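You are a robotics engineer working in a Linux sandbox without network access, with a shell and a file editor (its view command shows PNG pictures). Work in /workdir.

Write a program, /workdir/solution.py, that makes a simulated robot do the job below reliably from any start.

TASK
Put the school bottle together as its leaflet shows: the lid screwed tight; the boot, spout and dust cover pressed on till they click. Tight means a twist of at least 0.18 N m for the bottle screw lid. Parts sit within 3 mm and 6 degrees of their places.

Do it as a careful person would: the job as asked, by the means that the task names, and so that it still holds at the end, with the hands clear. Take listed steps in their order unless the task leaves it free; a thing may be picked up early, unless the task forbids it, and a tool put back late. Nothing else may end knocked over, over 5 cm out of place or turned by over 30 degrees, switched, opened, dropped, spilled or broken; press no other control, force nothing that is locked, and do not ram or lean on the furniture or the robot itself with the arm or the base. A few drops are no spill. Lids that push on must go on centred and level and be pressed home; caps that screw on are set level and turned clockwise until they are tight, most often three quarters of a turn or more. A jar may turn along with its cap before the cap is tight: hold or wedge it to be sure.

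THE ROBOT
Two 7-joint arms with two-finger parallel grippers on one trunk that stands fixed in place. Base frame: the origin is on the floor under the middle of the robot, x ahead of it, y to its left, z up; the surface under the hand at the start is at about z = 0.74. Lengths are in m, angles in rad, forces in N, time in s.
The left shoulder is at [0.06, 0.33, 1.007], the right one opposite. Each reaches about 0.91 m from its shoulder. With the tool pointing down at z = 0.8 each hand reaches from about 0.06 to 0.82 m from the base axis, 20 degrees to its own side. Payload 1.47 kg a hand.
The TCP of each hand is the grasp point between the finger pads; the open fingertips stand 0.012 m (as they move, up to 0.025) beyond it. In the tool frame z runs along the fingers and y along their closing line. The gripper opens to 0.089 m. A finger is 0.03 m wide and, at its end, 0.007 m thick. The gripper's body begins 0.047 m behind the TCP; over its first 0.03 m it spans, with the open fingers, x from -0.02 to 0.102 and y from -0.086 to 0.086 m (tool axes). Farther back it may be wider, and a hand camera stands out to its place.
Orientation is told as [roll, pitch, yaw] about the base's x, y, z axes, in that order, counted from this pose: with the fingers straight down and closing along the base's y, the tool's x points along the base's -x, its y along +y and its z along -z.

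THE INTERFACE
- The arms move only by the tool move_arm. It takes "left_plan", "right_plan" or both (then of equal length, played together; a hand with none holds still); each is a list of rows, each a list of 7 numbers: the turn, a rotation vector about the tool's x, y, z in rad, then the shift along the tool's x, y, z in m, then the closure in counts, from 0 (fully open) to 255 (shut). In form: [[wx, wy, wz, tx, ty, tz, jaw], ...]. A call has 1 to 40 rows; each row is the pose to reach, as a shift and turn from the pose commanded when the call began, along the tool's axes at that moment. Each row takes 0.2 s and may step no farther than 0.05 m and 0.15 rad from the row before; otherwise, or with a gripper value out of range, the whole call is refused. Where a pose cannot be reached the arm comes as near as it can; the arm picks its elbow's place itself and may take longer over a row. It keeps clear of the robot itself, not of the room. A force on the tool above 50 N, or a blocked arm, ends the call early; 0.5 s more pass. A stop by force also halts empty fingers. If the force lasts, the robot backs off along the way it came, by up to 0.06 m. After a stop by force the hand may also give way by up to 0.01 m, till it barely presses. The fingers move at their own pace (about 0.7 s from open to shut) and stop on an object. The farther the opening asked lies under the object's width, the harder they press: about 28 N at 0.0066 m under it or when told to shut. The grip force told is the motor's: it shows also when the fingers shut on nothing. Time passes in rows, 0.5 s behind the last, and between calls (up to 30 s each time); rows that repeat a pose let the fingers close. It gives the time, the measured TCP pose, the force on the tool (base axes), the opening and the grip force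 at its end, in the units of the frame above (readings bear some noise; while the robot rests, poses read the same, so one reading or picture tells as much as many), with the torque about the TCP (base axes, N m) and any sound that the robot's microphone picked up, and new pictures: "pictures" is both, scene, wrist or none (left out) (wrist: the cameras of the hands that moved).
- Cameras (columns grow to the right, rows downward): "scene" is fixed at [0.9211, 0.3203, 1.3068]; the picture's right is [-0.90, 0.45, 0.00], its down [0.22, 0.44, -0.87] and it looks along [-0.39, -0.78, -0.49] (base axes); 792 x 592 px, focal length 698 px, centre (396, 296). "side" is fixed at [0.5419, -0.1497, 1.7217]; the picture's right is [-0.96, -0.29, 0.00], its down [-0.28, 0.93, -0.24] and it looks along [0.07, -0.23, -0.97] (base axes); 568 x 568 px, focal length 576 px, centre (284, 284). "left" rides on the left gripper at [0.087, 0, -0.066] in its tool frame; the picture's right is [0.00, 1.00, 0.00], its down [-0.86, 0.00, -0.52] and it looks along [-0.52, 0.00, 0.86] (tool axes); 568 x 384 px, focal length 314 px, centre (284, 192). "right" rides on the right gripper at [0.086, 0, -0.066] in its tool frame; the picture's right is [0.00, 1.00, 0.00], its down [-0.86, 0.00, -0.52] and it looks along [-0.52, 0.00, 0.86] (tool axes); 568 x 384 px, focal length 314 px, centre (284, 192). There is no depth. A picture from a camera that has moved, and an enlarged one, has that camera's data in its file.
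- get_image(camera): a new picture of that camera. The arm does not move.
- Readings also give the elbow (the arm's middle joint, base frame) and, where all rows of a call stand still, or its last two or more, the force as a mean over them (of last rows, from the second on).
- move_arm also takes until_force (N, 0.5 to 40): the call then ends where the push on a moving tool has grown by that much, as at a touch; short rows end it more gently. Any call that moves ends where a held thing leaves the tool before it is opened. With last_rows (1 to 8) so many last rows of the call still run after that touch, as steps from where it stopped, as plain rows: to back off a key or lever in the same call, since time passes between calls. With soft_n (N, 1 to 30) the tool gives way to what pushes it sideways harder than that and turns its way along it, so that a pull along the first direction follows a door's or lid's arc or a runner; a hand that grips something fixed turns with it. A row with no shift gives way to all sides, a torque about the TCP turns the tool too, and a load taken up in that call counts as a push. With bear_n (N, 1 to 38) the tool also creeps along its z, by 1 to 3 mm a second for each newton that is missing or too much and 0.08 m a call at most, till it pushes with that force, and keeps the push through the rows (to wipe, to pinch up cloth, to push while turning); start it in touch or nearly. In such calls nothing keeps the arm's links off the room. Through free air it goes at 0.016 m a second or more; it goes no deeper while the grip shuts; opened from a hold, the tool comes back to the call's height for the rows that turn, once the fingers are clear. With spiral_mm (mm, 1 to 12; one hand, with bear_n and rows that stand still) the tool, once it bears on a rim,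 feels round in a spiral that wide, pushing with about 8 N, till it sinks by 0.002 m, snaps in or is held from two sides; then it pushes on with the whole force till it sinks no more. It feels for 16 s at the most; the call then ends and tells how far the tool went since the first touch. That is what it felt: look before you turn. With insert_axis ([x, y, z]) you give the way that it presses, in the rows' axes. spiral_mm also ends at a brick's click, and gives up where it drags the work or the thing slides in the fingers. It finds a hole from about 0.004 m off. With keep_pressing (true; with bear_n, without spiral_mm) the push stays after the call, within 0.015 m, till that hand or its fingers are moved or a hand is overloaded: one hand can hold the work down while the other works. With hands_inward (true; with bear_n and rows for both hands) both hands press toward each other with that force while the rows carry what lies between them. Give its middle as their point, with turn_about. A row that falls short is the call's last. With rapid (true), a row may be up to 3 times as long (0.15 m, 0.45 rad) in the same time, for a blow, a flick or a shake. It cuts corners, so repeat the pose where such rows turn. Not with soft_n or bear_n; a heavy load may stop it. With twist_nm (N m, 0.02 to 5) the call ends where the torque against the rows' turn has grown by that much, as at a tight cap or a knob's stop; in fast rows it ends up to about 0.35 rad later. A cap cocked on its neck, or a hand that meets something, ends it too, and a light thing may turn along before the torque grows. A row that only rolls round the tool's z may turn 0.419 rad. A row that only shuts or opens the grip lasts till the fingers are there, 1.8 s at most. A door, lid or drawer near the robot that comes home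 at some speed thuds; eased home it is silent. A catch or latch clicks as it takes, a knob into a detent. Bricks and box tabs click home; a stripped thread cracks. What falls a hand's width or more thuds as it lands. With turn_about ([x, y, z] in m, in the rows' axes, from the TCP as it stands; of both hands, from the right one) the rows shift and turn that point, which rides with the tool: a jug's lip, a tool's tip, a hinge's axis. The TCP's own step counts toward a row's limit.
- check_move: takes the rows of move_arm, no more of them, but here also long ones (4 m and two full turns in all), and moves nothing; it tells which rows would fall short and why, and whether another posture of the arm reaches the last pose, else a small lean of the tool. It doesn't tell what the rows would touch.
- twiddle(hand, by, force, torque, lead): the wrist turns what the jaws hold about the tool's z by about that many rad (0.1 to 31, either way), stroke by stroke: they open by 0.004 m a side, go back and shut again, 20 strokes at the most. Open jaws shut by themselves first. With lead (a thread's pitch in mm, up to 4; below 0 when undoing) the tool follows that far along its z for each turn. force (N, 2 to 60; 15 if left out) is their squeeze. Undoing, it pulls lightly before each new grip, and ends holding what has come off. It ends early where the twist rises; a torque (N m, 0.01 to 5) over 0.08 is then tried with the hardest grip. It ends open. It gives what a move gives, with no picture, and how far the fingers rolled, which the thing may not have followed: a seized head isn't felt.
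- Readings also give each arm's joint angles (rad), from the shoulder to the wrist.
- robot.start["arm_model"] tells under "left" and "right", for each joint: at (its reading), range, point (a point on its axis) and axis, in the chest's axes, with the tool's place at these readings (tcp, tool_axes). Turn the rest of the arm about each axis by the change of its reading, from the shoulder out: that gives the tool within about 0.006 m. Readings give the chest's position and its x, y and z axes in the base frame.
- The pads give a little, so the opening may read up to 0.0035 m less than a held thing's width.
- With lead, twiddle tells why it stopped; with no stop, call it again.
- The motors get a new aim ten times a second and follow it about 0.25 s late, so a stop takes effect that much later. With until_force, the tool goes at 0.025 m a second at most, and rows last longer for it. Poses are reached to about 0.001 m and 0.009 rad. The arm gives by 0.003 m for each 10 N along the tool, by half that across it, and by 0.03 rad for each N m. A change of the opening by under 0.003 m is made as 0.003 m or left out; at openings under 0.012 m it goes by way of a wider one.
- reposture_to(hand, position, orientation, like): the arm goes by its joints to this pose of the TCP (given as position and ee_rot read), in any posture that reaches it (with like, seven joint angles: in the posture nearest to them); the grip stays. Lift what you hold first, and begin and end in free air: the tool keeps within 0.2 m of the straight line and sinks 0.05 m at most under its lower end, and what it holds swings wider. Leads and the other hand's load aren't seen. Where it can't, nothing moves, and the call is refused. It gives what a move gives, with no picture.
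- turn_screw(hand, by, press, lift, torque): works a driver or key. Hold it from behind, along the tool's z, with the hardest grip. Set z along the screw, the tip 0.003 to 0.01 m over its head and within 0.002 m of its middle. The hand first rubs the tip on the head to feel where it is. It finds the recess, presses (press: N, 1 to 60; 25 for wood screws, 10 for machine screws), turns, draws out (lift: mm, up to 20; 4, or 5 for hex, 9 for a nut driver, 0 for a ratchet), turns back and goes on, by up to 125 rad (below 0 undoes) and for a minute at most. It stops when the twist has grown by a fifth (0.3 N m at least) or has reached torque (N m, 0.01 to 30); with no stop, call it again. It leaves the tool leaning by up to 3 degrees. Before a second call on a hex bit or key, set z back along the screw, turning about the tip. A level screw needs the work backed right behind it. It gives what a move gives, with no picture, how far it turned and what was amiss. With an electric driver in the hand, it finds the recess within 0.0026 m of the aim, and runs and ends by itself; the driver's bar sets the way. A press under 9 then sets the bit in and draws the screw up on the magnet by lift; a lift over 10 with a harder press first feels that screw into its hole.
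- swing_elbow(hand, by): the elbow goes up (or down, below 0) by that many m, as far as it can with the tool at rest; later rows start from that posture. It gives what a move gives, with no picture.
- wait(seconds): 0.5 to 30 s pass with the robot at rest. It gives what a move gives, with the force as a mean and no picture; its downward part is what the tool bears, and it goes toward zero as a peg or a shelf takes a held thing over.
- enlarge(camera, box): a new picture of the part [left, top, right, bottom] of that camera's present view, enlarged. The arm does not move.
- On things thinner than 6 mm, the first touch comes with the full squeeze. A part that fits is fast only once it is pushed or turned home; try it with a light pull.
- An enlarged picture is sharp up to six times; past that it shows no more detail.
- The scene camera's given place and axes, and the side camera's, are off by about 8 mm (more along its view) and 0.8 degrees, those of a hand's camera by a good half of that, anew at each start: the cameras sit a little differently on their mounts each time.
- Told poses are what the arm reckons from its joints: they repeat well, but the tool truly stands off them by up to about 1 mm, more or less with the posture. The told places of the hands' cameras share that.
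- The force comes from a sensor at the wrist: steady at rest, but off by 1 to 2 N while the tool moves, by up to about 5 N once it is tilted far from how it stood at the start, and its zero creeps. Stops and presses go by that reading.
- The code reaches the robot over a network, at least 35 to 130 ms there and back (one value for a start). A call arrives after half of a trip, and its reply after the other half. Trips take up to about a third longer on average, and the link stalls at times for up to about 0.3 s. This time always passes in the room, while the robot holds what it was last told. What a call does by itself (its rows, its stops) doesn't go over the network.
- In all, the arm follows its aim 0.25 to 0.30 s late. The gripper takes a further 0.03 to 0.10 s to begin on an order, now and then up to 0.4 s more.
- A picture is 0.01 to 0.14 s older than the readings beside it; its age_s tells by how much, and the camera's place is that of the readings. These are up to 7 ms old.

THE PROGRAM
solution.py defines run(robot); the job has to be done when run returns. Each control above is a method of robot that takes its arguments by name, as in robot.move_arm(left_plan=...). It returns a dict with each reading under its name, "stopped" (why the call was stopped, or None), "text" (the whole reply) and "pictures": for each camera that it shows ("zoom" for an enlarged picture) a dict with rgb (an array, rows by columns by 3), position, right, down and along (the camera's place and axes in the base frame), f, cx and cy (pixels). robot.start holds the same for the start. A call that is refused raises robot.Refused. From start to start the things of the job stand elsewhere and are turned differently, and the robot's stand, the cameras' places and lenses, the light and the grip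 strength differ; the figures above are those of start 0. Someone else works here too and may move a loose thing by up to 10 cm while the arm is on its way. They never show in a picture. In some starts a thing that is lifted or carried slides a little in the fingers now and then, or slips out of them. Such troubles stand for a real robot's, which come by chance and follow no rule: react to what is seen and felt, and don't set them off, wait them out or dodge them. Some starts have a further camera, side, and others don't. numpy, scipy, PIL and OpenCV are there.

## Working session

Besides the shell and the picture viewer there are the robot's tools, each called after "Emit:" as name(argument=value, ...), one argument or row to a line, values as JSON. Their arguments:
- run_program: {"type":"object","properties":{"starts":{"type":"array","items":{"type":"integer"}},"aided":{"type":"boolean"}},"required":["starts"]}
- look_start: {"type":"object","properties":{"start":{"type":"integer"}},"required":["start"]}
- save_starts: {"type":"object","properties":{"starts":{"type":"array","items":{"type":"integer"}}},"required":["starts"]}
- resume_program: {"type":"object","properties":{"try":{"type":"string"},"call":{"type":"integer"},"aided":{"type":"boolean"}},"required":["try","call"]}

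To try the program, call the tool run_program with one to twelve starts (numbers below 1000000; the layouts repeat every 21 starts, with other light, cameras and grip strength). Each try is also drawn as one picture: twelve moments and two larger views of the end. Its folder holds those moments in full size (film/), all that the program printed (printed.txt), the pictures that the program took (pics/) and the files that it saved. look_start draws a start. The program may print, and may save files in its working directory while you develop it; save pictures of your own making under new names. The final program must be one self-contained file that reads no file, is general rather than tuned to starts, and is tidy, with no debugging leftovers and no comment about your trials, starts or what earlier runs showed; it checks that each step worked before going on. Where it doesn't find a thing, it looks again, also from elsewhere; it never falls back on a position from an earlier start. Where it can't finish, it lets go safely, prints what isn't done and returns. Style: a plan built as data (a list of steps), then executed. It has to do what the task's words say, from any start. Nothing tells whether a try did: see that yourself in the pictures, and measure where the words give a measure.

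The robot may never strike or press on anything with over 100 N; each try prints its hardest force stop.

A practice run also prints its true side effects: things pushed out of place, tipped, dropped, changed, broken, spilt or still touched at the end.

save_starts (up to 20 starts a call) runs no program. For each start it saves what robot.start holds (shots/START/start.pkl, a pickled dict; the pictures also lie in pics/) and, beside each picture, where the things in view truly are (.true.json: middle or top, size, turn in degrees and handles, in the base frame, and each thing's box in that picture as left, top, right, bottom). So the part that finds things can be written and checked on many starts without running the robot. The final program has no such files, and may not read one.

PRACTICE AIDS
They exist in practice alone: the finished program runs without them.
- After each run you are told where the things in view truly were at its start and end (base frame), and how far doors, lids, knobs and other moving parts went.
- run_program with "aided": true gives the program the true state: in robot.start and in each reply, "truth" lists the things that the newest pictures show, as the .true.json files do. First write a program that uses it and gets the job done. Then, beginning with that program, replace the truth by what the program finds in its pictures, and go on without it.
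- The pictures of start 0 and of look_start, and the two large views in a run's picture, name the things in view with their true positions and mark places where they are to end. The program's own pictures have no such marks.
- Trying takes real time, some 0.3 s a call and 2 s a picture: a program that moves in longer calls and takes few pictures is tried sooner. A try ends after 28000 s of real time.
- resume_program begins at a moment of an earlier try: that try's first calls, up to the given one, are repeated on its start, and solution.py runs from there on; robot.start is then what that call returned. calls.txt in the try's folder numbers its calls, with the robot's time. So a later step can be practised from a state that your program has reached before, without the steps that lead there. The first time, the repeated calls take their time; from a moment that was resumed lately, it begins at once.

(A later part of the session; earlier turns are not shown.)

```bash
cd /workdir; ls; ls dev src; wc src/*; cat dev/build.sh; cat dev/lifttest.py; cat dev/hook.py
```

```text
dev
pics
runs
shots
solution.py
src
start0
dev:
base.py
build.sh
dims.py
drop.py
e.py
e1.py
ed.py
exp1.py
exp2.py
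geo0.py
hook.py
kin.py
lay.py
lib.py
lifttest.py
m0.png
m1.png
m2.png
m3.png
mont.py
p.sh
pull.py
pullboot.py
sm.sh
sum.py
t1.py
t2.py
t3.py
t4.py
t5.py
t6.py
t7.py
t8.py
x1.py
x2.py
x3.py
x4.py
x5.py
x6.py
x7.py

src:
00_head.py
10_geo.py
20_parts.py
30_view.py
40_arm.py
50_bench.py
60_job.py
    7    86   449 src/00_head.py
  202   941  7272 src/10_geo.py
   97   747  5741 src/20_parts.py
  343  2224 18349 src/30_view.py
  162   817  7683 src/40_arm.py
  209  1210 10901 src/50_bench.py
  635  3641 32029 src/60_job.py
 1655  9666 82424 total
#!/bin/bash
# build.sh | build.sh final | build.sh RUN CALL [step text]
cd /workdir
if [ "$1" = final ]; then cat src/*.py | grep -vE '^\s*log\(' > solution.py; else cat src/*.py dev/hook.py > solution.py; fi
if [ -n "$2" ]; then python - "$@" >> solution.py <<'F'
import sys,glob,pickle,zlib,base64
s=pickle.load(open(glob.glob('runs/%s*/states.pkl'%sys.argv[1])[0],'rb'))[int(sys.argv[2])]
if len(sys.argv)>3: s['text']=sys.argv[3]
s['start']['pictures']['right']['rgb']=s['start']['pictures']['right']['rgb']*0
print('\nimport zlib,base64\n_RESUME=_pk.loads(zlib.decompress(base64.b64decode(%r)))'%base64.b64encode(zlib.compress(pickle.dumps(s))))
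F
fi
python -c "import ast;ast.parse(open('solution.py').read())" && wc -lc solution.py

def _lift(job):
    arm=job.right
    foot=job.locate(job.overlook(job.work.height),job.work).p
    arm.grip(LID.width+0.012)
    job.grip_lid(foot,LID.seat,arm.swing(arm.pose))
    arm.move(arm.pose+0.05*UP,step=0.005)
PLAN[-1:]=[("lift test",_lift)]; ATTEMPTS=1
Job.retire=lambda j:None


import pickle as _pk, traceback as _tb, time as _time
_TN={'bottle boot':BOOT,'school bottle':BOTTLE,'grip band':BAND,'carry loop':LOOP,'fruit basket insert':BASKET,'bottle screw lid':LID,'drinking spout':SPOUT,'dust cover':COVER}
_S=dict(truth={},n=0,pics=[],lines=[],t=0,k=0)
def _fmt(x):
    if isinstance(x,Part): return x.name
    if isinstance(x,Pose): return _fmt(x.p*1e3)+('' if x.lean<.002 else ' lean %.1f'%np.degrees(x.lean))
    if isinstance(x,np.ndarray): return '['+' '.join('%.*f'%(1 if np.abs(x).max()>3 else 2,v) for v in x.ravel())+']'
    if isinstance(x,(float,np.floating)): return '%.4f'%x if abs(x)<.1 else '%.2f'%x
    if isinstance(x,str) and '\n' in x: return ' | '.join(l[:200] for l in x.split('\n') if l.startswith(('left_joint','right_joint','left_elbow')) or not l.startswith(("left_","right_","chest","time_s","stops so")))
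    return str(x)[:160]
def _true(part):
    t=_S['truth'].get(part if part in PARTS else BOTTLE)
    if not t: return ''
    a=np.radians(t['yaw']); p=np.array(t['centre'])-(0.012*heading(a) if part is LOOP else 0)
    return ' T[%.0f %.0f %.0f] tilt %s'%(p[0]*1e3,p[1]*1e3,t['foot_top_z'][0]*1e3,t['tilt'])
_RESUME=None
def _work(j): return j.work and [(q.name,v.p,v.R) for q,v in j.work.members.items()]
def _state(j):
    d={k:v for k,v in vars(j).items() if isinstance(v,(bool,int,float,np.ndarray,np.floating,str))}
    return dict(upright=[q.name for q in j.upright],plain=d,places={q.name:(v.p,v.R) for q,v in j.places.items()},work=_work(j),mount=j.camera.mount,cast=j.camera.cast,opening=(j.right.opening,j.left.opening),start=_S['start'])
def log(*a):
    if a[0]=='==': _S.setdefault('states',{})[_S['n']]=dict(_state(_S['job']),text=a[1])
    parts=[x for x in a if isinstance(x,Part)]
    a=a+((_S['job'].right.joints,) if a[0]=='==' else ())
    _S['lines'].append('%3d/%-3d '%(_S['n'],len(_S['pics']))+' '.join(_fmt(x) for x in a)+(_true(parts[0]) if parts and a[0] in('locate','search','inspect','load','perched') else ''))
class _Proxy:
    def __init__(s,r): s._r=r; s.start=r.start; s.Refused=r.Refused
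    def __getattr__(s,name):
        f=getattr(s._r,name)
        def call(**k):
            r=f(**k); _S['n']+=1
            if r.get('truth') is not None and r.get('pictures'): _S['truth']={_TN[t['name']]:t for t in r['truth'] if t['name'] in _TN}
            for cam,p in (r.get('pictures') or {}).items():
                j=_S['job']
                _S['pics'].append(dict(n=_S['n'],cam=k.get('camera'),kind=cam,pic={**p,'rgb':cv2.imencode('.png',p['rgb'])[1]},read={q:v for q,v in r.items() if q not in('pictures','text')},hand=1,work=_work(j),width=j.right.width,hfc=(j.hand_from_camera.p,j.hand_from_camera.R),mount=j.camera.mount.copy(),cast=j.camera.cast,level=j.level,places={q.name:(v.p,v.R) for q,v in j.places.items()},held=j.right.held and (j.right.held.name,j.in_hand.p,j.in_hand.R)))
            t=r.get('text','')
            odd=[l[:200] for l in t.split('\n') if l.startswith('heard') or 'reach' in l or 'clear of' in l]
            if r.get('stopped') and 'as much as was asked' not in r['stopped']: odd.append(r['stopped'][:200])
            if odd: log('   !',*odd,np.array(r.get('right_joint angles',[0])))
            return r
        return call
_init=Job.__init__
def _init2(s,robot):
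    _S['start']={**robot.start,'pictures':{'right':robot.start['pictures']['right']}} if not _RESUME else _RESUME['start']
    if _RESUME: robot.start=_RESUME['start']
    _init(s,robot); _S['job']=s
    if _RESUME:
        r=robot.wait(seconds=.5); N={q.name:q for q in PARTS}
        for arm,o in zip((s.right,s.left),_RESUME['opening']): arm.read(r); arm.aim=arm.pose; arm.opening=o
        for k,(n,p,R) in enumerate(_RESUME['work'] or []): s.work=s.work.plus(N[n],Pose(p,R)) if k else N[n]
        if s.work: N[s.work.name]=s.work
        vars(s).update(_RESUME['plain']); s.places={N[k]:Pose(*v) for k,v in _RESUME['places'].items()}
        s.upright={N[k] for k in _RESUME['upright'] if k in N}
        s.camera.mount,s.camera.cast=_RESUME['mount'],_RESUME['cast']
        del PLAN[:[p[0] for p in PLAN].index(_RESUME['text'])]
Job.__init__=_init2
_run=run
def run(robot):
    t=_time.process_time()
    try: _run(_Proxy(robot))
    except Exception: log(_tb.format_exc()[-900:].replace('\n',' | ')); print(_tb.format_exc()[-500:])
    finally:
        open('log.txt','w').write('\n'.join(_S['lines'])+'\ncpu %.0f\n'%(_time.process_time()-t)); _pk.dump(_S['pics'],open('pics.pkl','wb')); _pk.dump(_S.get('states'),open('states.pkl','wb'))
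```

```bash
cd /workdir; cat src/60_job.py
```

```text
# ---------------------------------------------------------------- handling

LEAD = 0.37 * MM    # how far the lid sinks for each radian
TIGHT = 0.3         # N m to tighten it to


class Job(Bench):
    holding = False

    def hold_pose(self, place):
        """The left hand round the bottle between boot and band, nearly level, its camera on top.

        It comes in at an angle to its arm, which keeps the wrist joints off their ends.
        """
        yaw = bearing(place - self.left.shoulder) - 0.4
        return Pose(flat(place) + (self.level + 0.052) * UP - 0.006 * heading(yaw), tool(yaw + np.pi, 0.14 - np.pi / 2))

    def spot_worth(self, spot, work):
        """How well a spot suits the work: both hands reach it, and it is clear of the parts and the edge."""
        cell = np.clip((spot - self.grid[0, 0])[:2] / self.cell, 0, np.array(self.room.shape) - 1)
        margin = self.room[tuple(cell.astype(int))]
        left, right = (np.linalg.norm(flat(spot - arm.shoulder)) for arm in (self.left, self.right))
        if margin < 0.045 or left > 0.82 or not 0.3 < right < 0.6:
            return -np.inf
        ahead = unit(flat(self.hold_pose(spot).axis))
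        worth = 2 * min(margin, 0.07) + 0.3 * min(margin, 0.11)
        for part, pose in self.places.items():
            offset = flat(pose.apply(part.middle) - spot)
            distance = np.linalg.norm(offset)
            if part is not work:
                worth -= 5 * max(0, 0.06 + (0.035 if part is BOTTLE else part.size) - distance)
            if part not in (work, BOTTLE):
                worth -= 0.7 * max(0, 0.14 - distance)
            if part in (LID, SPOUT, COVER):
                worth -= 1.5 * max(0, 0.13 - np.linalg.norm(offset - np.clip(offset @ ahead, -0.25, 0) * ahead))
        return worth - 5 * max(0, 0.15 - np.linalg.norm(flat(self.clutter - spot), axis=1).min(initial=1))

    def choose_spot(self, work):
        spot = max(self.grid[::2, ::2].reshape(-1, 3), key=lambda spot: self.spot_worth(spot, work))
        log("spot", spot, self.spot_worth(spot, work))
        if self.spot_worth(spot, work) == -np.inf:
            raise Retry("there is no clear spot in reach of both hands")
        self.spot = flat(spot) + self.level * UP

    def survey(self):
        self.park_left()
        views = self.survey_views()
        self.camera.balance(views)
        rough = {part: found[0][0] for part in PARTS
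                 if (found := candidates(views, part, self.level, [0.0])) and found[0][1] > 0.55}
        calibrate(views, rough, 5 * MM, 0.008)
        log("mount", self.camera.mount * 1e3, len(rough))
        self.places, self.upright = {}, set(PARTS)
        self.search(views)

    def feel_table(self):
        arm = self.right
        self.choose_spot(BOOT)
        arm.opening = 0.0
        touch = min((Pose(self.spot + fingertip(0) * UP, tool(arm.middle_yaw(self.spot) + swing))
                     for swing in np.linspace(-2.4, 2.4, 13)),
                    key=lambda pose: -self.clearance([pose], 0.02, self.obstacles()))
        self.travel(touch + 0.06 * UP)
        arm.move(touch + 0.012 * UP, until_force=6)
        touched = not arm.move(touch + -0.015 * UP, step=0.0015, until_force=3)
        rise = arm.pose.p[2] - fingertip(0) - 0.5 * MM - self.level
        log("table", rise)
        arm.move(touch + 0.06 * UP)
        if not touched or rise > 0.01:
            raise Retry("there is no bare table at the chosen spot")
        self.level += rise
        self.spot = self.spot + rise * UP
        self.places = {part: pose + rise * UP for part, pose in self.places.items()}

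    # ---- taking a part

    def grasp_at(self, part, pose, R):
        """The tool pose that has the part between the pads, their lowest corner at the part's grip height."""
        slope = R[:, 0] @ pose.axis
        across = -0.007 * np.clip(slope / 0.4, -1, 1)
        crossing = pose.apply((part.tip + (0.015 - abs(across)) * abs(slope)) * UP)
        return Pose(crossing - R @ [across, 0, fingertip(part.width)], R)

    def backed(self, part, grasp):
        """The pose from which the fingers go straight in to the grasp."""
        behind = grasp.local(self.places[part].apply(part.cloud))[:, 2].min()
        return grasp + (behind - fingertip(part.width) - 0.03) * grasp.axis

    def plan_grasp(self, part):
        arm, pose, options = self.right, self.places[part], []
        others = self.obstacles(part)
        if LOOP in part.members:
            along_loop = bearing(pose.R @ part.members[LOOP].R[:, 0])
            yaws = along_loop + np.add.outer([0, np.pi], np.linspace(-0.3, 0.3, 5)).ravel()
        else:
            yaws = arm.middle_yaw(pose.p) + np.linspace(-2.6, 2.6, 27)
        for yaw, pitch in itertools.product(yaws, (0, -0.1, -0.2, -0.3, -0.42, -0.55, -0.7, -0.85, 0.15, 0.3, 0.5)):
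            grasp = self.grasp_at(part, pose, tool(yaw, pitch))
            above = self.backed(part, grasp)
            if arm.reaches(grasp + 0.01 * UP) and arm.reaches(above):
                cost = abs(pitch) + 0.01 * abs(arm.swing(grasp) - arm.swing(arm.pose)) + 0.02 * (pitch > 0)
                options.append((cost, grasp, above))
        best, best_cost = None, np.inf
        for cost, grasp, above in sorted(options, key=lambda option: option[0]):
            if cost >= best_cost:
                break
            way = arm.line(above, grasp, 0.02) + [above]
            gap = self.clearance(way, part.width + 0.02, others)
            cost += 4 * max(0, 0.03 - gap) + 100 * max(0, 0.008 - gap)
            cost += 6 * max(0, 0.035 - self.clearance(way, part.width + 0.02, self.clutter))
            if cost < best_cost and gap > 0.001:
                best, best_cost = grasp, cost
        if best is None:
            raise Retry(f"no way to take the {part.name}")
        log("grasp", part, arm.swing(best), arm.angles(best)[1:], best_cost)
        return best

    def take(self, part, planned, width):
        """Grip the part as planned, wherever the camera now shows it, and lift it."""
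        arm, grip = self.right, self.places[part].inverse() * planned
        arm.opening = min(WIDEST, part.width + 0.02)
        self.travel(self.backed(part, planned))
        grasp = self.locate(self.check_places(self.look()), part) * grip
        arm.move(self.backed(part, grasp))
        if not arm.move(grasp, step=0.005, until_force=6):
            raise Retry(f"the hand met something on its way to the {part.name}")
        pose = self.locate(self.look(), part)
        arm.settle(pose * grip, 0.5 * MM)
        arm.grip(width - max(0.012, part.give + 0.004))
        log("closed", part, arm.width, arm.squeeze, arm.force, arm.joints)
        del self.places[part]
        if arm.squeeze < 3 or not arm.opening < arm.width < width + 0.003:
            raise Retry(f"the {part.name} is not between the fingers")
        arm.held, self.in_hand = part, arm.pose.inverse() * pose
        self.in_hand.p[1] -= self.in_hand.apply(part.middle)[1]
        if not arm.move(arm.pose + 0.012 * UP):
            raise Retry(f"the {part.name} did not come up")

    def pick(self, part):
        self.set_upright(part)
        self.take(part, self.plan_grasp(part), part.width)

    # ---- a part that has fallen over

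    def turning_grips(self, part, lean):
        """Grips on a part that lies at a lean, each with the most upright pose that it can set down. Best first."""
        corners = [box.surface(1) for box in hand(part.girth)]
        tips, body = np.vstack(corners[:4]), np.vstack(corners[4:])

        def headroom(pose):
            if pose.lean < np.pi - 1.21:
                return -1
            return min(pose.apply(tips)[:, 2].min() - MM, pose.apply(body)[:, 2].min() - 0.008)

        fallen, options = part.resting(lean, 0, 0 * UP), []
        ends = [part.resting(less, 0, 0 * UP) for less in np.arange(0, lean - 0.5, 0.1)]
        for yaw, pitch, across, depth in itertools.product((0, np.pi), np.arange(-1.2, 1.21, 0.1),
                                                           (-0.008, 0, 0.008), (0.004, 0.008, 0.012)):
            R = tool(yaw, pitch)
            grasp = Pose(fallen.apply(part.waist * UP) - R @ [across, 0, fingertip(part.girth) - depth], R)
            grip = fallen.inverse() * grasp
            if headroom(grasp) > 0 and self.clearance([grip], part.girth + 0.004, part.cloud) > 0.0015:
                end = next((end for end in ends if headroom(end * grip) > -0.006), None)
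                if end:
                    drop = max(0, -headroom(end * grip))
                    options.append((end.lean + 20 * drop + 10 * (abs(across) - depth), grip, end + drop * UP))
        return [option[1:] for option in sorted(options, key=lambda option: option[0])]

    def plan_turn(self, part, place):
        """Tool poses to take a fallen part and to set it down at `place`, as upright as the hand can turn it."""
        arm, pose = self.right, self.places[part]
        others, opening = np.vstack([self.obstacles(part), self.clutter]), min(WIDEST, part.width + 0.02)
        spins = np.arange(0, 2 * np.pi, 0.3) if pose.lean > 3 else [bearing(pose.axis)]
        sideways = arm.middle_yaw(place) + np.add.outer([0, 0.4, -0.4, 0.8, -0.8], [np.pi / 2, -np.pi / 2]).ravel()

        def forearm_clear(pose):
            forearm = np.linspace(arm.wrist(pose), arm.shoulder, 12)
            return np.linalg.norm(forearm[:, None] - others[::10], axis=2).min() > 0.075

        def first_free(poses):
            ways = ([pose, pose + -0.06 * pose.axis, pose + 0.05 * UP] for pose in poses)
            return next((way[0] for way in ways if all(map(arm.reaches, way)) and forearm_clear(way[0])
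                         and self.clearance(way, opening, others) > 0.006), None)

        centre = flat(pose.apply(part.middle)) + self.level * UP
        for grip, end in self.turning_grips(part, pose.lean):
            grasp = first_free(part.resting(pose.lean, spin, centre) * grip for spin in spins)
            put = grasp and first_free(Pose(place, turn(spin * UP)) * end * grip for spin in sideways)
            if put:
                log("turn", part, np.degrees(pose.lean), np.degrees(end.lean), arm.angles(grasp), arm.swing(grasp), arm.angles(put), arm.swing(put), grip.inverse().apply(part.waist * UP) * 1e3)
                return grasp, put
        raise Retry(f"no way to take the fallen {part.name}")

    def straighten(self):
        """Rise and point the fingers down again the way they leant, so that the wrist does not turn over."""
        arm = self.right
        self.travel(arm.drawn_in(Pose(flat(arm.pose.p) + (self.level + 0.12) * UP, tool(arm.angles(arm.pose)[0]))))
        log("  joints", arm.joints)

    def set_upright(self, part):
        """Make sure that a part stands on its foot, turning it back with a new grip for each quarter turn."""
        point = self.place(part).apply(part.middle)
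        for _ in range(5):
            if part in self.upright or not part.leans:
                return self.upright.add(part)
            self.examine(part, point)
            if self.places[part].lean < 0.2:
                return self.upright.add(part)
            point = self.free_place()
            grasp, put = self.plan_turn(part, point)
            self.take(part, grasp, part.girth)
            self.straighten()
            self.set_down(put, 0.04)
            self.straighten()
            self.right.untwist()
        raise Retry(f"the {part.name} does not stay upright")

    # ---- putting a part

    def see_load(self, view):
        """Measure how the held part sits in the fingers now."""
        part, axes = self.right.held.gripped(self.in_hand.R[1], self.right.width), view.hand.R
        taken = view.hand * self.in_hand
        fits = [fit([view], part, taken + -sunk * UP, SLID_IN_HAND, axes, 4 * MM) for sunk in (0, 0.006, 0.012)]
        rough, _ = max(fits, key=lambda item: item[1])
        pose, support = fit_either(self.zoom(view, part, rough), part, taken, STILL_IN_HAND, SLID_IN_HAND, axes, rough)
        share = coverage(view, part, pose) or 0
        log("load", part, support, share)
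        if support < 0.3 or share < 0.15:
            raise Retry(f"the {part.name} is not in the fingers as it was taken")
        self.in_hand = view.hand.inverse() * pose

    def release(self):
        arm, part = self.right, self.right.held
        self.places[part] = arm.pose * self.in_hand
        arm.grip(part.width + 0.012)
        arm.held = None
        self.withdraw()

    def withdraw(self):
        """Back the open fingers out along their axis, till they are over the things near them."""
        arm = self.right
        cloud = self.obstacles()
        near = cloud[np.linalg.norm(flat(cloud - arm.pose.p), axis=1) < 0.04]
        depth = fingertip(0) + 0.012 - arm.pose.local(near)[:, 2].min(initial=1)
        if depth > 0:
            arm.move(arm.drawn_in(arm.pose + -min(depth, 0.12) * arm.pose.axis), step=0.015)

    def aside(self, pose, distance):
        """The pose, moved so that the camera sees past the held part to what would lie under it."""
        return pose + -distance * unit(flat(pose.R[:, 0]))

    def peek(self, over):
        """The pose beside `over` that shows the camera most of the work."""
        work = self.work
        points = self.places[work].apply(work.cloud[work.cloud[:, 2] > work.height - 0.03])

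        def worth(distance):
            pose = self.aside(over, distance)
            view = copy.copy(self.first_view)
            view.told = pose * self.hand_from_camera.inverse()
            seen = view.sees(points, [(fingers(self.right.width), pose), (self.right.held.solids, pose * self.in_hand)])
            return seen.mean() - 3 * abs(distance) - (not self.right.reaches(pose))

        return self.aside(over, max(np.arange(-0.06, 0.061, 0.005), key=worth))

    def plan_put(self, foot, rise):
        """The tool pose that has the held part's foot at `foot`, coming down by `rise`."""
        arm, part, options = self.right, self.right.held, []
        others = np.vstack([self.obstacles(self.work), self.clutter])
        for spin in np.radians(np.arange(0, 360, 5)):
            put = Pose(foot, turn(spin * UP)) * self.in_hand.inverse()
            way = [put, put + rise * UP, self.aside(put + rise * UP, 0.04)]
            if not all(map(arm.reaches, way)):
                continue
            cost = 50 * max(0, 0.02 - self.clearance(way, part.width + 0.012, others, load=False))
            if part is LOOP:
                cost += abs(wrap(spin - bearing(foot - self.left.shoulder) + np.pi / 2))
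            cost += 0.1 * abs(arm.swing(put) - (2.4 if part is LID else arm.swing(arm.pose)))
            options.append((cost, spin))
        if not options:
            raise Retry(f"no way to bring the {part.name} to its place")
        return turn(min(options)[1] * UP)

    def set_down(self, put, rise):
        """Lower the hand to a pose, or till what it holds meets the table, and let go."""
< truncated lines 287-327 >
...how far short it is."""
        arm, part = self.right, self.right.held
        # Beside the basket's flange the fingertips meet the neck, so it slides the last bit by itself.
        enough = 0.007 if part is BASKET else part.short + 0.002
        arm.move(put + -MM * UP, step=0.002, until_force=3)
        log("lowered", part, (arm.pose.p - put.p) * 1e3, arm.force, arm.width)
        for _ in range(60):
            if arm.pose.p[2] - put.p[2] < enough or arm.force[2] > 0.55 * arm.squeeze:
                break
            arm.push(put, 2.5 * MM)
            log("  pushed", (arm.pose.p - put.p) * 1e3, arm.force)
        arm.relax()
        return arm.pose.p[2] - put.p[2]

    def work_is_there(self):
        share = coverage(self.look(), self.work, self.places[self.work], self.bodies(self.work))
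        log("there", self.work, share)
        return share is None or share > 0.25

    def bring(self, part):
        """Take the part and leave it on the work, trying a little to each side if it does not enter."""
        arm, rise = self.right, part.entry - part.seat + 0.012
        self.pick(part)
        offsets = [0 * UP, 0 * UP] + [1.5 * MM * heading(angle) for angle in np.radians([0, 180, 60, 240, 120, 300])]
        for offset in offsets:
            R = self.plan_put(self.place(self.work).p + part.seat * UP, rise)
            self.travel(self.peek(Pose(self.places[self.work].p + (part.seat + rise) * UP, R) * self.in_hand.inverse()))
            view = self.look()
            self.see_load(view)
            put = Pose(self.locate(view, self.work).p + part.seat * UP + offset, R) * self.in_hand.inverse()
            arm.move(put + rise * UP, step=0.012, until_force=8)
            arm.settle(put + (rise - 0.007) * UP)
            short = self.lower(put)
            if short < (0.003 if part is COVER else part.entry - part.seat - 0.0025) and self.work_is_there():
                self.upright.discard(part)
                return self.release()
            arm.move(put + rise * UP, step=0.004)
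        raise Retry(f"the {part.name} does not go on")

    def overlook(self, height):
        """Look down on the work from just over the given height."""
        arm, foot = self.right, self.place(self.work).p
        yaw = arm.middle_yaw(foot) + np.clip(arm.swing(arm.pose), -2.5, 2.5)
        self.travel(arm.drawn_in(Pose(foot + (height + 0.035) * UP, tool(yaw))))
        return self.look()

    def inspect(self, part, short):
        """Whether the part sits on the work, about `short` over its seat. If so it counts to the work from now on."""
        under = self.work.under if part in self.work.members else self.work
        foot = self.place(self.work)
        spin = bearing(foot.R.T @ self.places[part].R[:, 0]) if part in self.places else 0.0
        seat = Pose((part.seat + short) * UP, turn(spin * UP))
        both = under.plus(part, seat)
        view, screens = self.overlook(both.height), self.bodies(self.work, part)
        foot, _, close = self.measure(view, both, foot, screens)
        screens.append((under.solids, foot))
        pose, support = fit_either(close, part, foot * seat, ON_TABLE, ON_BOTTLE, screens=screens)
        share, off = coverage(view, part, pose, screens) or 0, foot.inverse() * pose + -seat.p
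        log("inspect", part, foot, _, "off", off.p * 1e3, np.degrees(pose.lean), support, share)
        proud = off.p[2] + part.width / 2 * np.sin(pose.lean)
        if support < 0.35 or share < 0.15 or proud > 3 * MM or np.linalg.norm(flat(off.p)) > part.play + 2.5 * MM:
            return False
        self.places = {other: place for other, place in self.places.items() if other not in (self.work, part)}
        self.work = under.plus(part, Pose(flat(off.p) + (part.seat + max(0, short + off.p[2])) * UP,
                                          turn(bearing(off.R[:, 0]) * UP)))
        self.places[self.work] = foot
        return True

    def push_down(self, part, done, by_neck=False):
        """Push on the part's top with the fingertips, harder step by step, till `done` says so.

        By the neck, they raise the bottle a little and then push on its shoulder, which clicks it into the boot.
        """
        arm, by_neck = self.right, by_neck or part is BOTTLE
        opening, ledge = part.neck if by_neck else (part.rim, part.seat + part.height)
        highest = max(self.work.height, 0 if part in self.work.members else part.entry + part.height)
        foot = self.locate(self.overlook(highest), self.work).p
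        home = Pose(foot + (ledge + fingertip(opening)) * UP, tool(arm.angles(arm.pose)[0]))
        over = home + (highest - ledge + 0.006) * UP
        arm.grip(opening + 0.012 * by_neck)
        arm.settle(over)
        if by_neck:
            arm.move(home + 0.0025 * UP, step=0.004, until_force=6)
            arm.grip(opening - 0.012)
            if abs(arm.width - opening) > 0.004:
                raise Retry("the neck is not between the fingers")
            arm.move(arm.pose + 0.004 * UP, step=0.002)
        if not arm.move(home + -0.003 * UP, step=0.0015, until_force=3):
            for _ in range(60):
                arm.push(home, 2.5 * MM)
                log("  press", (arm.pose.p - home.p) * 1e3, arm.force, arm.width)
                short = arm.pose.p[2] - home.p[2]
                if done(short) or arm.force[2] > 40 or short < -0.004 or arm.stopped and not arm.lost_touch:
                    break
            arm.relax()
        if by_neck:
            arm.grip(opening + 0.012)
        arm.move(over + 0.006 * UP, step=0.005)

    def perched(self, part):
        """Whether the part is on the work already, home or not."""
        if part in self.upright and part in self.places:
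            return False
        view, foot = self.overlook(max(self.work.height, part.entry + part.height)), self.place(self.work)
        poses = [Pose(foot.p + height * UP, turn(spin * UP))
                 for height in np.arange(part.seat, part.entry + 0.004, 0.003) for spin in part.spins(0, 24)]
        shares = [coverage(view, part, pose, self.bodies(part)) or 0 for pose in poses]
        log("perched", part, max(shares))
        if max(shares) > 0.45:
            self.places[part] = poses[np.argmax(shares)]
        return max(shares) > 0.45

    def put_on(self, part):
        if not self.perched(part):
            self.bring(part)
        if not self.inspect(part, part.short):
            if not self.perched(part):
                raise Retry(f"the {part.name} has come off")
            self.push_down(part, lambda short: short < part.short + 0.002 and self.right.force[2] > 10)
            if not self.inspect(part, part.short):
                raise Retry(f"the {part.name} is not in its place")

    def press(self, part):
        """Press till the part clicks. A pop tells that it or the boot has come loose, and calls for one more click."""
        def clicked(*_):
            return self.sounds.count("snap") > self.sounds.count("pop")

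        for by_neck in (False, True):
            if not clicked():
                self.push_down(part, clicked, by_neck)
        if not self.inspect(part, 0.0):
            raise Retry(f"the {part.name} is not in its place")
        if not clicked():
            raise Retry(f"the {part.name} did not click home")
        self.sounds.clear()

    # ---- the lid

    def park_left(self):
        self.left.move(Pose(self.left.shoulder + [0.3, -0.08, 0.08], tool(0.5)), step=0.04)
        self.holding = False

    def hold_bottle(self):
        arm, grasp = self.left, self.hold_pose(self.place(self.work).p)
        back = -unit(flat(grasp.axis))
        self.travel(self.right.drawn_in(self.right.pose + (0.06 * UP - 0.11 * back)))
        self.holding = True
        arm.move(grasp + 0.12 * back + 0.2 * UP)
        if not arm.move(grasp + 0.09 * back, until_force=12):
            raise Retry("the left hand met something")
        grasp = self.hold_pose(self.locate(self.overlook(self.work.height), self.work).p)
        if not arm.move(grasp, step=0.005, until_force=8):
            raise Retry("the left hand met something")
        arm.settle(grasp, 0.5 * MM)
        arm.grip(0.04)
        log("left", (arm.pose.p - grasp.p) * 1e3, arm.width, arm.squeeze, arm.force)
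        if not 0.049 < arm.width < 0.057:
            raise Retry("the left hand has not got the bottle")

    def let_go_bottle(self):
        arm, back = self.left, -unit(flat(self.left.pose.axis))
        if self.holding:
            arm.grip(WIDEST)
            arm.move(arm.pose + 0.1 * back, step=0.015)
            arm.move(arm.pose + 0.03 * back + 0.2 * UP)
            self.park_left()

    def stroke(self, axis):
        """Turn the lid clockwise as far as the wrist goes. Returns the angle, and whether it got tight."""
        arm, start = self.right, self.right.swing(self.right.pose)

        def turned(angles):
            poses = (arm.aim.turned(turn(-angle * UP), axis) + -LEAD * angle * UP for angle in angles)
            return list(itertools.takewhile(lambda pose: arm.reaches(pose) and arm.swing(pose) > -SWING, poses))

        while poses := turned(0.05 * np.arange(1, 37)):
            arm.play(poses, loaded=True, twist_nm=0.13)
            log("turn", start - arm.swing(arm.pose), arm.pose.p * 1e3, arm.force, arm.moment, bool(arm.stopped))
            for _ in range(8 if arm.stopped else 0):
                arm.play((turned([0.02]) or [arm.aim]) * 2, loaded=True)
                log("tighten", arm.moment)
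                if arm.moment[2] > TIGHT:
                    return start - arm.swing(arm.pose), True
        return start - arm.swing(arm.pose), False

    def grip_lid(self, axis, height, swing):
        arm = self.right
        grasp = self.grasp_at(LID, Pose(axis + height * UP), tool(arm.middle_yaw(axis) + swing))
        if not arm.move(grasp, step=0.004, **({"until_force": 6} if arm.pose.p[2] > grasp.p[2] + 0.004 else {})):
            raise Retry("the hand met something on its way to the lid")
        arm.settle(grasp)
        arm.grip(LID.width - 0.012)
        if abs(arm.width - LID.width) > 0.003:
            raise Retry("the lid is not between the fingers")
        return grasp

    def screw_tight(self):
        arm = self.right
        self.hold_bottle()
        foot = self.place(self.work).p
        arm.opening = LID.width + 0.012
        self.travel(Pose(foot + (self.work.height + 0.035) * UP, tool(arm.middle_yaw(foot) + 2.6)))
        axis, height, turned = self.locate(self.look(), self.work).p, self.work.members[LID].p[2], 0.0
        while True:
            grasp = self.grip_lid(axis, max(height - LEAD * turned, LID.seat), 2.6)
            for _ in range(6):
                if arm.force[2] < 7 and turned == 0:
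                    arm.push(grasp, 2 * MM)
            angle, tight = self.stroke(axis)
            turned += angle
            arm.relax()
            arm.grip(LID.width + 0.012)
            if tight or turned > 24 or angle < 1:
                break
        log("screwed", turned, tight)
        self.withdraw()
        if not tight:
            raise Retry("the lid does not get tight")
        if not self.inspect(LID, 0.0):
            raise Retry("the lid is tight before it is down")

    # ---- when something has gone wrong

    def free_hands(self):
        """Set down what the right hand holds, or open it where it is, and take the left hand away."""
        arm, part = self.right, self.right.held
        if not part or arm.squeeze < 3:
            arm.held = None
            arm.grip(arm.width + 0.012)
            self.withdraw()
        elif part in self.upright:
            arm.untwist()
            self.stand(self.free_place())
        else:
            self.set_down(arm.pose + (self.level - (arm.pose * self.in_hand).apply(part.cloud)[:, 2].min()) * UP, 0.02)
        arm.untwist()
        self.let_go_bottle()

    def free_place(self):
        """Bare table in easy reach, away from the edge and from all things."""
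        points, room = self.grid[::2, ::2].reshape(-1, 3), self.room[::2, ::2].ravel()
        usable = (room > 0.04) & (np.linalg.norm(flat(points - self.right.shoulder - AHEAD), axis=1) < 0.26)
        if not usable.any():
            raise Retry("there is no free place on the table")
        points, room = flat(points[usable]) + self.level * UP, room[usable]
        things = np.vstack([self.obstacles()[::20], self.clutter, self.spot])
        gaps = np.linalg.norm(flat(points[:, None] - things), axis=2).min(1)
        reach = np.linalg.norm(flat(points - self.right.shoulder), axis=1)
        return points[np.argmax(np.minimum(gaps, 0.09) + np.minimum(room, 0.12) - 3 * np.maximum(0, reach - 0.58))]

    def regroup(self):
        """Empty the hands, look at everything anew, and bring the work back if it stands badly."""
        self.free_hands()
        self.search(self.survey_views())
        if self.work and SPOUT not in self.work.members:
            self.spot = self.place(self.work).p
            if self.spot_worth(self.spot, self.work) < -0.1:
                self.take_to_spot(self.work)

    def retire(self):
        self.free_hands()
        self.travel(self.right.rest)


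# ---------------------------------------------------------------- the plan

PLAN = [
    ("find the parts and a clear spot", Job.survey),
    ("feel the height of the table", Job.feel_table),
    ("stand the boot on the clear spot", Job.take_to_spot, BOOT),
    ("check the camera against the boot", Job.calibrate_on_boot),
    ("set the bottle in the boot", Job.put_on, BOTTLE),
    ("press the bottle into the boot", Job.press, BOTTLE),
    ("slide the grip band down the bottle", Job.put_on, BAND),
    ("lay the carry loop round the neck", Job.put_on, LOOP),
    ("hang the fruit basket in the mouth", Job.put_on, BASKET),
    ("set the lid on the neck", Job.put_on, LID),
    ("hold the bottle and screw the lid tight", Job.screw_tight),
    ("let go of the bottle", Job.let_go_bottle),
    ("set the spout on the lid", Job.put_on, SPOUT),
    ("press the spout home", Job.press, SPOUT),
    ("set the dust cover over the spout", Job.put_on, COVER),
    ("press the dust cover home", Job.press, COVER),
    ("take the hands clear", Job.retire),
]
ATTEMPTS = 8


def run(robot):
    job = Job(robot)

    def attempt(text, *actions):
        try:
            for action in actions:
                action()
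        except (Retry, robot.Refused) as trouble:
            print(f"{text}: {trouble}")
            log("RETRY", str(trouble))
            return False
        return True

    for number, (text, method, *arguments) in enumerate(PLAN):
        log("==", text)
        step = partial(method, job, *arguments)
        if not (attempt(text, step) or any(attempt(text, job.regroup, step) for _ in range(ATTEMPTS - 1))):
            attempt("let go", job.retire)
            print("not done: " + "; ".join(step[0] for step in PLAN[number:]))
            return
    print("done")
```

```bash
cd /workdir; sed -n 285,330p src/60_job.py; tail -c 900 solution.py; ls runs | tail -20; grep -n "" runs/043_start1016/log.txt | sed -n '/press the dust cover/,$p' | cut -c1-170 | head -50
```

```text
    def set_down(self, put, rise):
        """Lower the hand to a pose, or till what it holds meets the table, and let go."""
        self.travel(put + rise * UP)
        self.right.move(put + -0.003 * UP, step=0.002, until_force=3)
        log("stand", (self.right.pose.p - put.p) * 1e3, self.right.width, self.right.joints)
        self.release()

    def stand(self, place):
        part, pose = self.right.held, Pose(place, self.plan_put(place, 0.02))
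        self.set_down(pose * self.in_hand.inverse(), 0.02)
        self.places[part] = pose

    def take_to_spot(self, part):
        self.choose_spot(part)
        self.pick(part)
        self.stand(self.spot)
        self.work = part

    def calibrate_on_boot(self):
        """Look at the boot from three sides: it stands in one place only if the camera's mount is right."""
        arm, views, before = self.right, [], self.camera.mount
        for swing in np.array([2.1, 0.0, -2.1]) * (1 if arm.swing(arm.pose) > 0 else -1):
            over = Pose(self.place(BOOT).p + 0.07 * UP, tool(arm.middle_yaw(self.spot) + swing))
            while self.clearance([over], arm.width, self.obstacles(BOOT)) < 0.015:
                over = over + 0.02 * UP
            self.travel(over)
            view = self.look()
            self.places[BOOT], score = slide_to_match(view, BOOT, self.places[BOOT], 0.015, self.bodies(BOOT))
            if score < 0.4:
                raise Retry("the boot is not where it was")
            views.append(self.zoom(view, BOOT, self.places[BOOT]))
        poses = {BOOT: fit(views, BOOT, self.places[BOOT], ON_TABLE, reach=4 * MM)[0]}
        calibrate(views, poses, 3 * MM, 1e-5)
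        supports = [fit([view], BOOT, poses[BOOT], [1e-5] * 6, reach=MM)[1] for view in views]
        log("mount", self.camera.mount * 1e3, np.array(supports))
        log("locate", BOOT, poses[BOOT], 0, 0)
        if min(supports) < 0.4:
            self.camera.mount = before
            raise Retry("the views of the boot do not agree")
        self.places.update(poses)

    def lower(self, put):
        """Lower the held part toward its seat, pushing if it fits tightly. Returns how far short it is."""
        arm, part = self.right, self.right.held
        # Beside the basket's flange the fingertips meet the neck, so it slides the last bit by itself.
        enough = 0.007 if part is BASKET else part.short + 0.002
OuKSeV8P0RsTV8ULH7gjlJcW7r56SFx3TvaeD3CX1ZX3ptjTQ8n7t9gRwndkDRWSJz/6k782/SP9F235xkOFy83C9xVu5l9p3WzaPn3TBa8NSTvwknlVz9x7TxZ+un3H0CWn9g/Js1W5rSNf25O24lVtw9P7Oqrws93vTJ4bUXjpmhD9ofCDHLA03eHE3h3+d4NF72qwg1cenDbyprK0fytOW3Vdc/17GuyRki3rT5yyO0RPzdu47twpHwnRgULff+tgtvq5mt//85x1Pw/RKx3J2qu+FoVk86ITZv/oh5dm4X0XfuHVzz11Z0heGPfNz978+LEh2da/68eRhV/orPj31cvSenpl/vlpX65/T4MNL5Zu1eiu5X1Kt+4r2Q6LzVX31e7y7XMs6d9t/4HOEH3nvLF/nP/L38R1lb2n0tNU0dyui/tUSIb3aaqe2d6m6s7hf2bW1NTUUpqPm/OtLcPmNMSNjaPyM+NRNU2N+VHTcvPihlEzc7Pi1qbT/wOspH0F')))

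def _lift(job):
    arm=job.right
    foot=job.locate(job.overlook(job.work.height),job.work).p
    arm.grip(LID.width+0.012)
    job.grip_lid(foot,LID.seat,arm.swing(arm.pose))
    arm.move(arm.pose+0.05*UP,step=0.005)
PLAN[-1:]=[("lift test",_lift)]; ATTEMPTS=1
Job.retire=lambda j:None
_i3=Job.__init__
def _init3(s,r): _i3(s,r); s.sounds+=['snap','pop']
Job.__init__=_init3
042_start164
043_start1009
043_start1010
043_start1011
043_start1012
043_start1013
043_start1014
043_start1015
043_start1016
043_start1017
043_start1018
043_start1019
043_start1020
044_start1010
045_start1010
046_start1010
047_start1010
048_start1010
049_start1010
050_start1010
248:682/162 == press the dust cover home [-0.17 0.16 0.23 1.85 -0.04 1.14 -0.95]
249:686/164 locate assembled bottle [574.1 -311.5 740.0] 0.70 0.70
250:692/164   press [0.35 0.04 2.23] [-1.70 -0.40 2.80] 0.0000
251:693/164   press [0.15 0.34 1.93] [-2.5 -0.9 7.2] 0.0000
252:694/164   press [0.45 -0.26 1.73] [-2.8 -0.2 9.7] 0.0000
253:695/164   press [1.35 -0.26 1.23] [-2.4 -1.1 12.1] 0.0000
254:696/164    ! heard: snap [-0.17 0.16 0.22 1.88 -0.04 1.10 -0.95]
255:696/164   press [0.35 0.24 0.63] [-3.8 -0.9 15.6] 0.0000
256:697/164    ! heard: pop [-0.17 0.16 0.22 1.89 -0.04 1.09 -0.95]
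257:697/164   press [0.35 0.04 0.43] [-3.6 -0.4 18.6] 0.0000
258:698/164   press [0.45 0.14 0.33] [-3.9 -0.6 21.7] 0.0000
259:699/164   press [0.65 0.24 0.33] [-4.1 -0.2 24.5] 0.0000
260:700/164   press [0.85 0.04 0.23] [-4.7 0.0 28.5] 0.0000
261:701/164   press [0.85 0.14 0.13] [-3.4 -0.2 30.7] 0.0000
262:702/164   press [0.85 0.34 0.13] [-4.2 -0.8 35.3] 0.0000
263:703/164   press [0.85 0.24 0.13] [-4.6 0.3 37.5] 0.0000
264:704/164   press [0.95 0.24 0.13] [-3.8 -0.1 39.9] 0.0000
265:705/164   press [0.95 0.14 0.03] [-3.0 0.5 43.8] 0.0000
266:707/164 RETRY the dust cover did not click home
267:723/168 search assembled bottle None 0.0000
268:730/170 search assembled bottle None 0.0000
269:737/172 search assembled bottle [575.5 -312.0 740.0] 0.59
270:742/174 locate assembled bottle [574.8 -311.0 740.0] 0.84 0.52
271:746/174   press [0.44 0.47 0.73] [-2.1 -0.2 3.3] 0.0000
272:747/174   press [0.64 -0.03 0.63] [-2.5 -0.2 7.2] 0.0000
273:748/174   press [0.24 0.17 0.53] [-2.7 0.0 9.8] 0.0000
274:749/174   press [0.54 0.37 0.43] [-3.8 0.0 14.3] 0.0000
275:750/174   press [1.24 0.27 0.53] [-4.5 -0.2 17.2] 0.0000
276:751/174   press [0.34 -0.13 0.53] [-3.2 0.3 20.5] 0.0000
277:752/174   press [0.54 -0.13 0.53] [-3.5 0.3 23.4] 0.0000
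278:753/174   press [0.64 -0.03 0.53] [-4.5 -0.1 27.3] 0.0000
279:754/174   press [0.84 -0.03 0.53] [-5.3 -0.3 30.5] 0.0000
280:755/174   press [1.04 0.27 0.43] [-4.7 -0.5 33.6] 0.0000
281:756/174   press [1.04 0.27 0.43] [-4.1 0.2 36.8] 0.0000
282:757/174   press [1.04 0.27 0.33] [-2.9 0.1 39.2] 0.0000
283:758/174   press [1.04 0.17 0.33] [-2.7 0.6 42.9] 0.0000
284:760/174 RETRY the dust cover did not click home
285:776/178 search assembled bottle None 0.0000
286:783/180 search assembled bottle None 0.0000
287:790/182 search assembled bottle None 0.0000
288:790/182 RETRY the assembled bottle has not been found
289:803/186 search assembled bottle None 0.0000
290:812/188 search assembled bottle None 0.0000
291:819/190 search assembled bottle None 0.0000
292:819/190 RETRY the assembled bottle has not been found
293:832/194 search assembled bottle None 0.0000
294:840/196 search assembled bottle None 0.0000
295:847/198 search assembled bottle [576.3 -311.5 740.0] 0.60
296:852/200 locate assembled bottle [576.3 -311.4 740.0] 0.77 0.59
297:858/200   press [-0.07 -0.28 0.83] [-0.7 0.5 3.6] 0.0000
```

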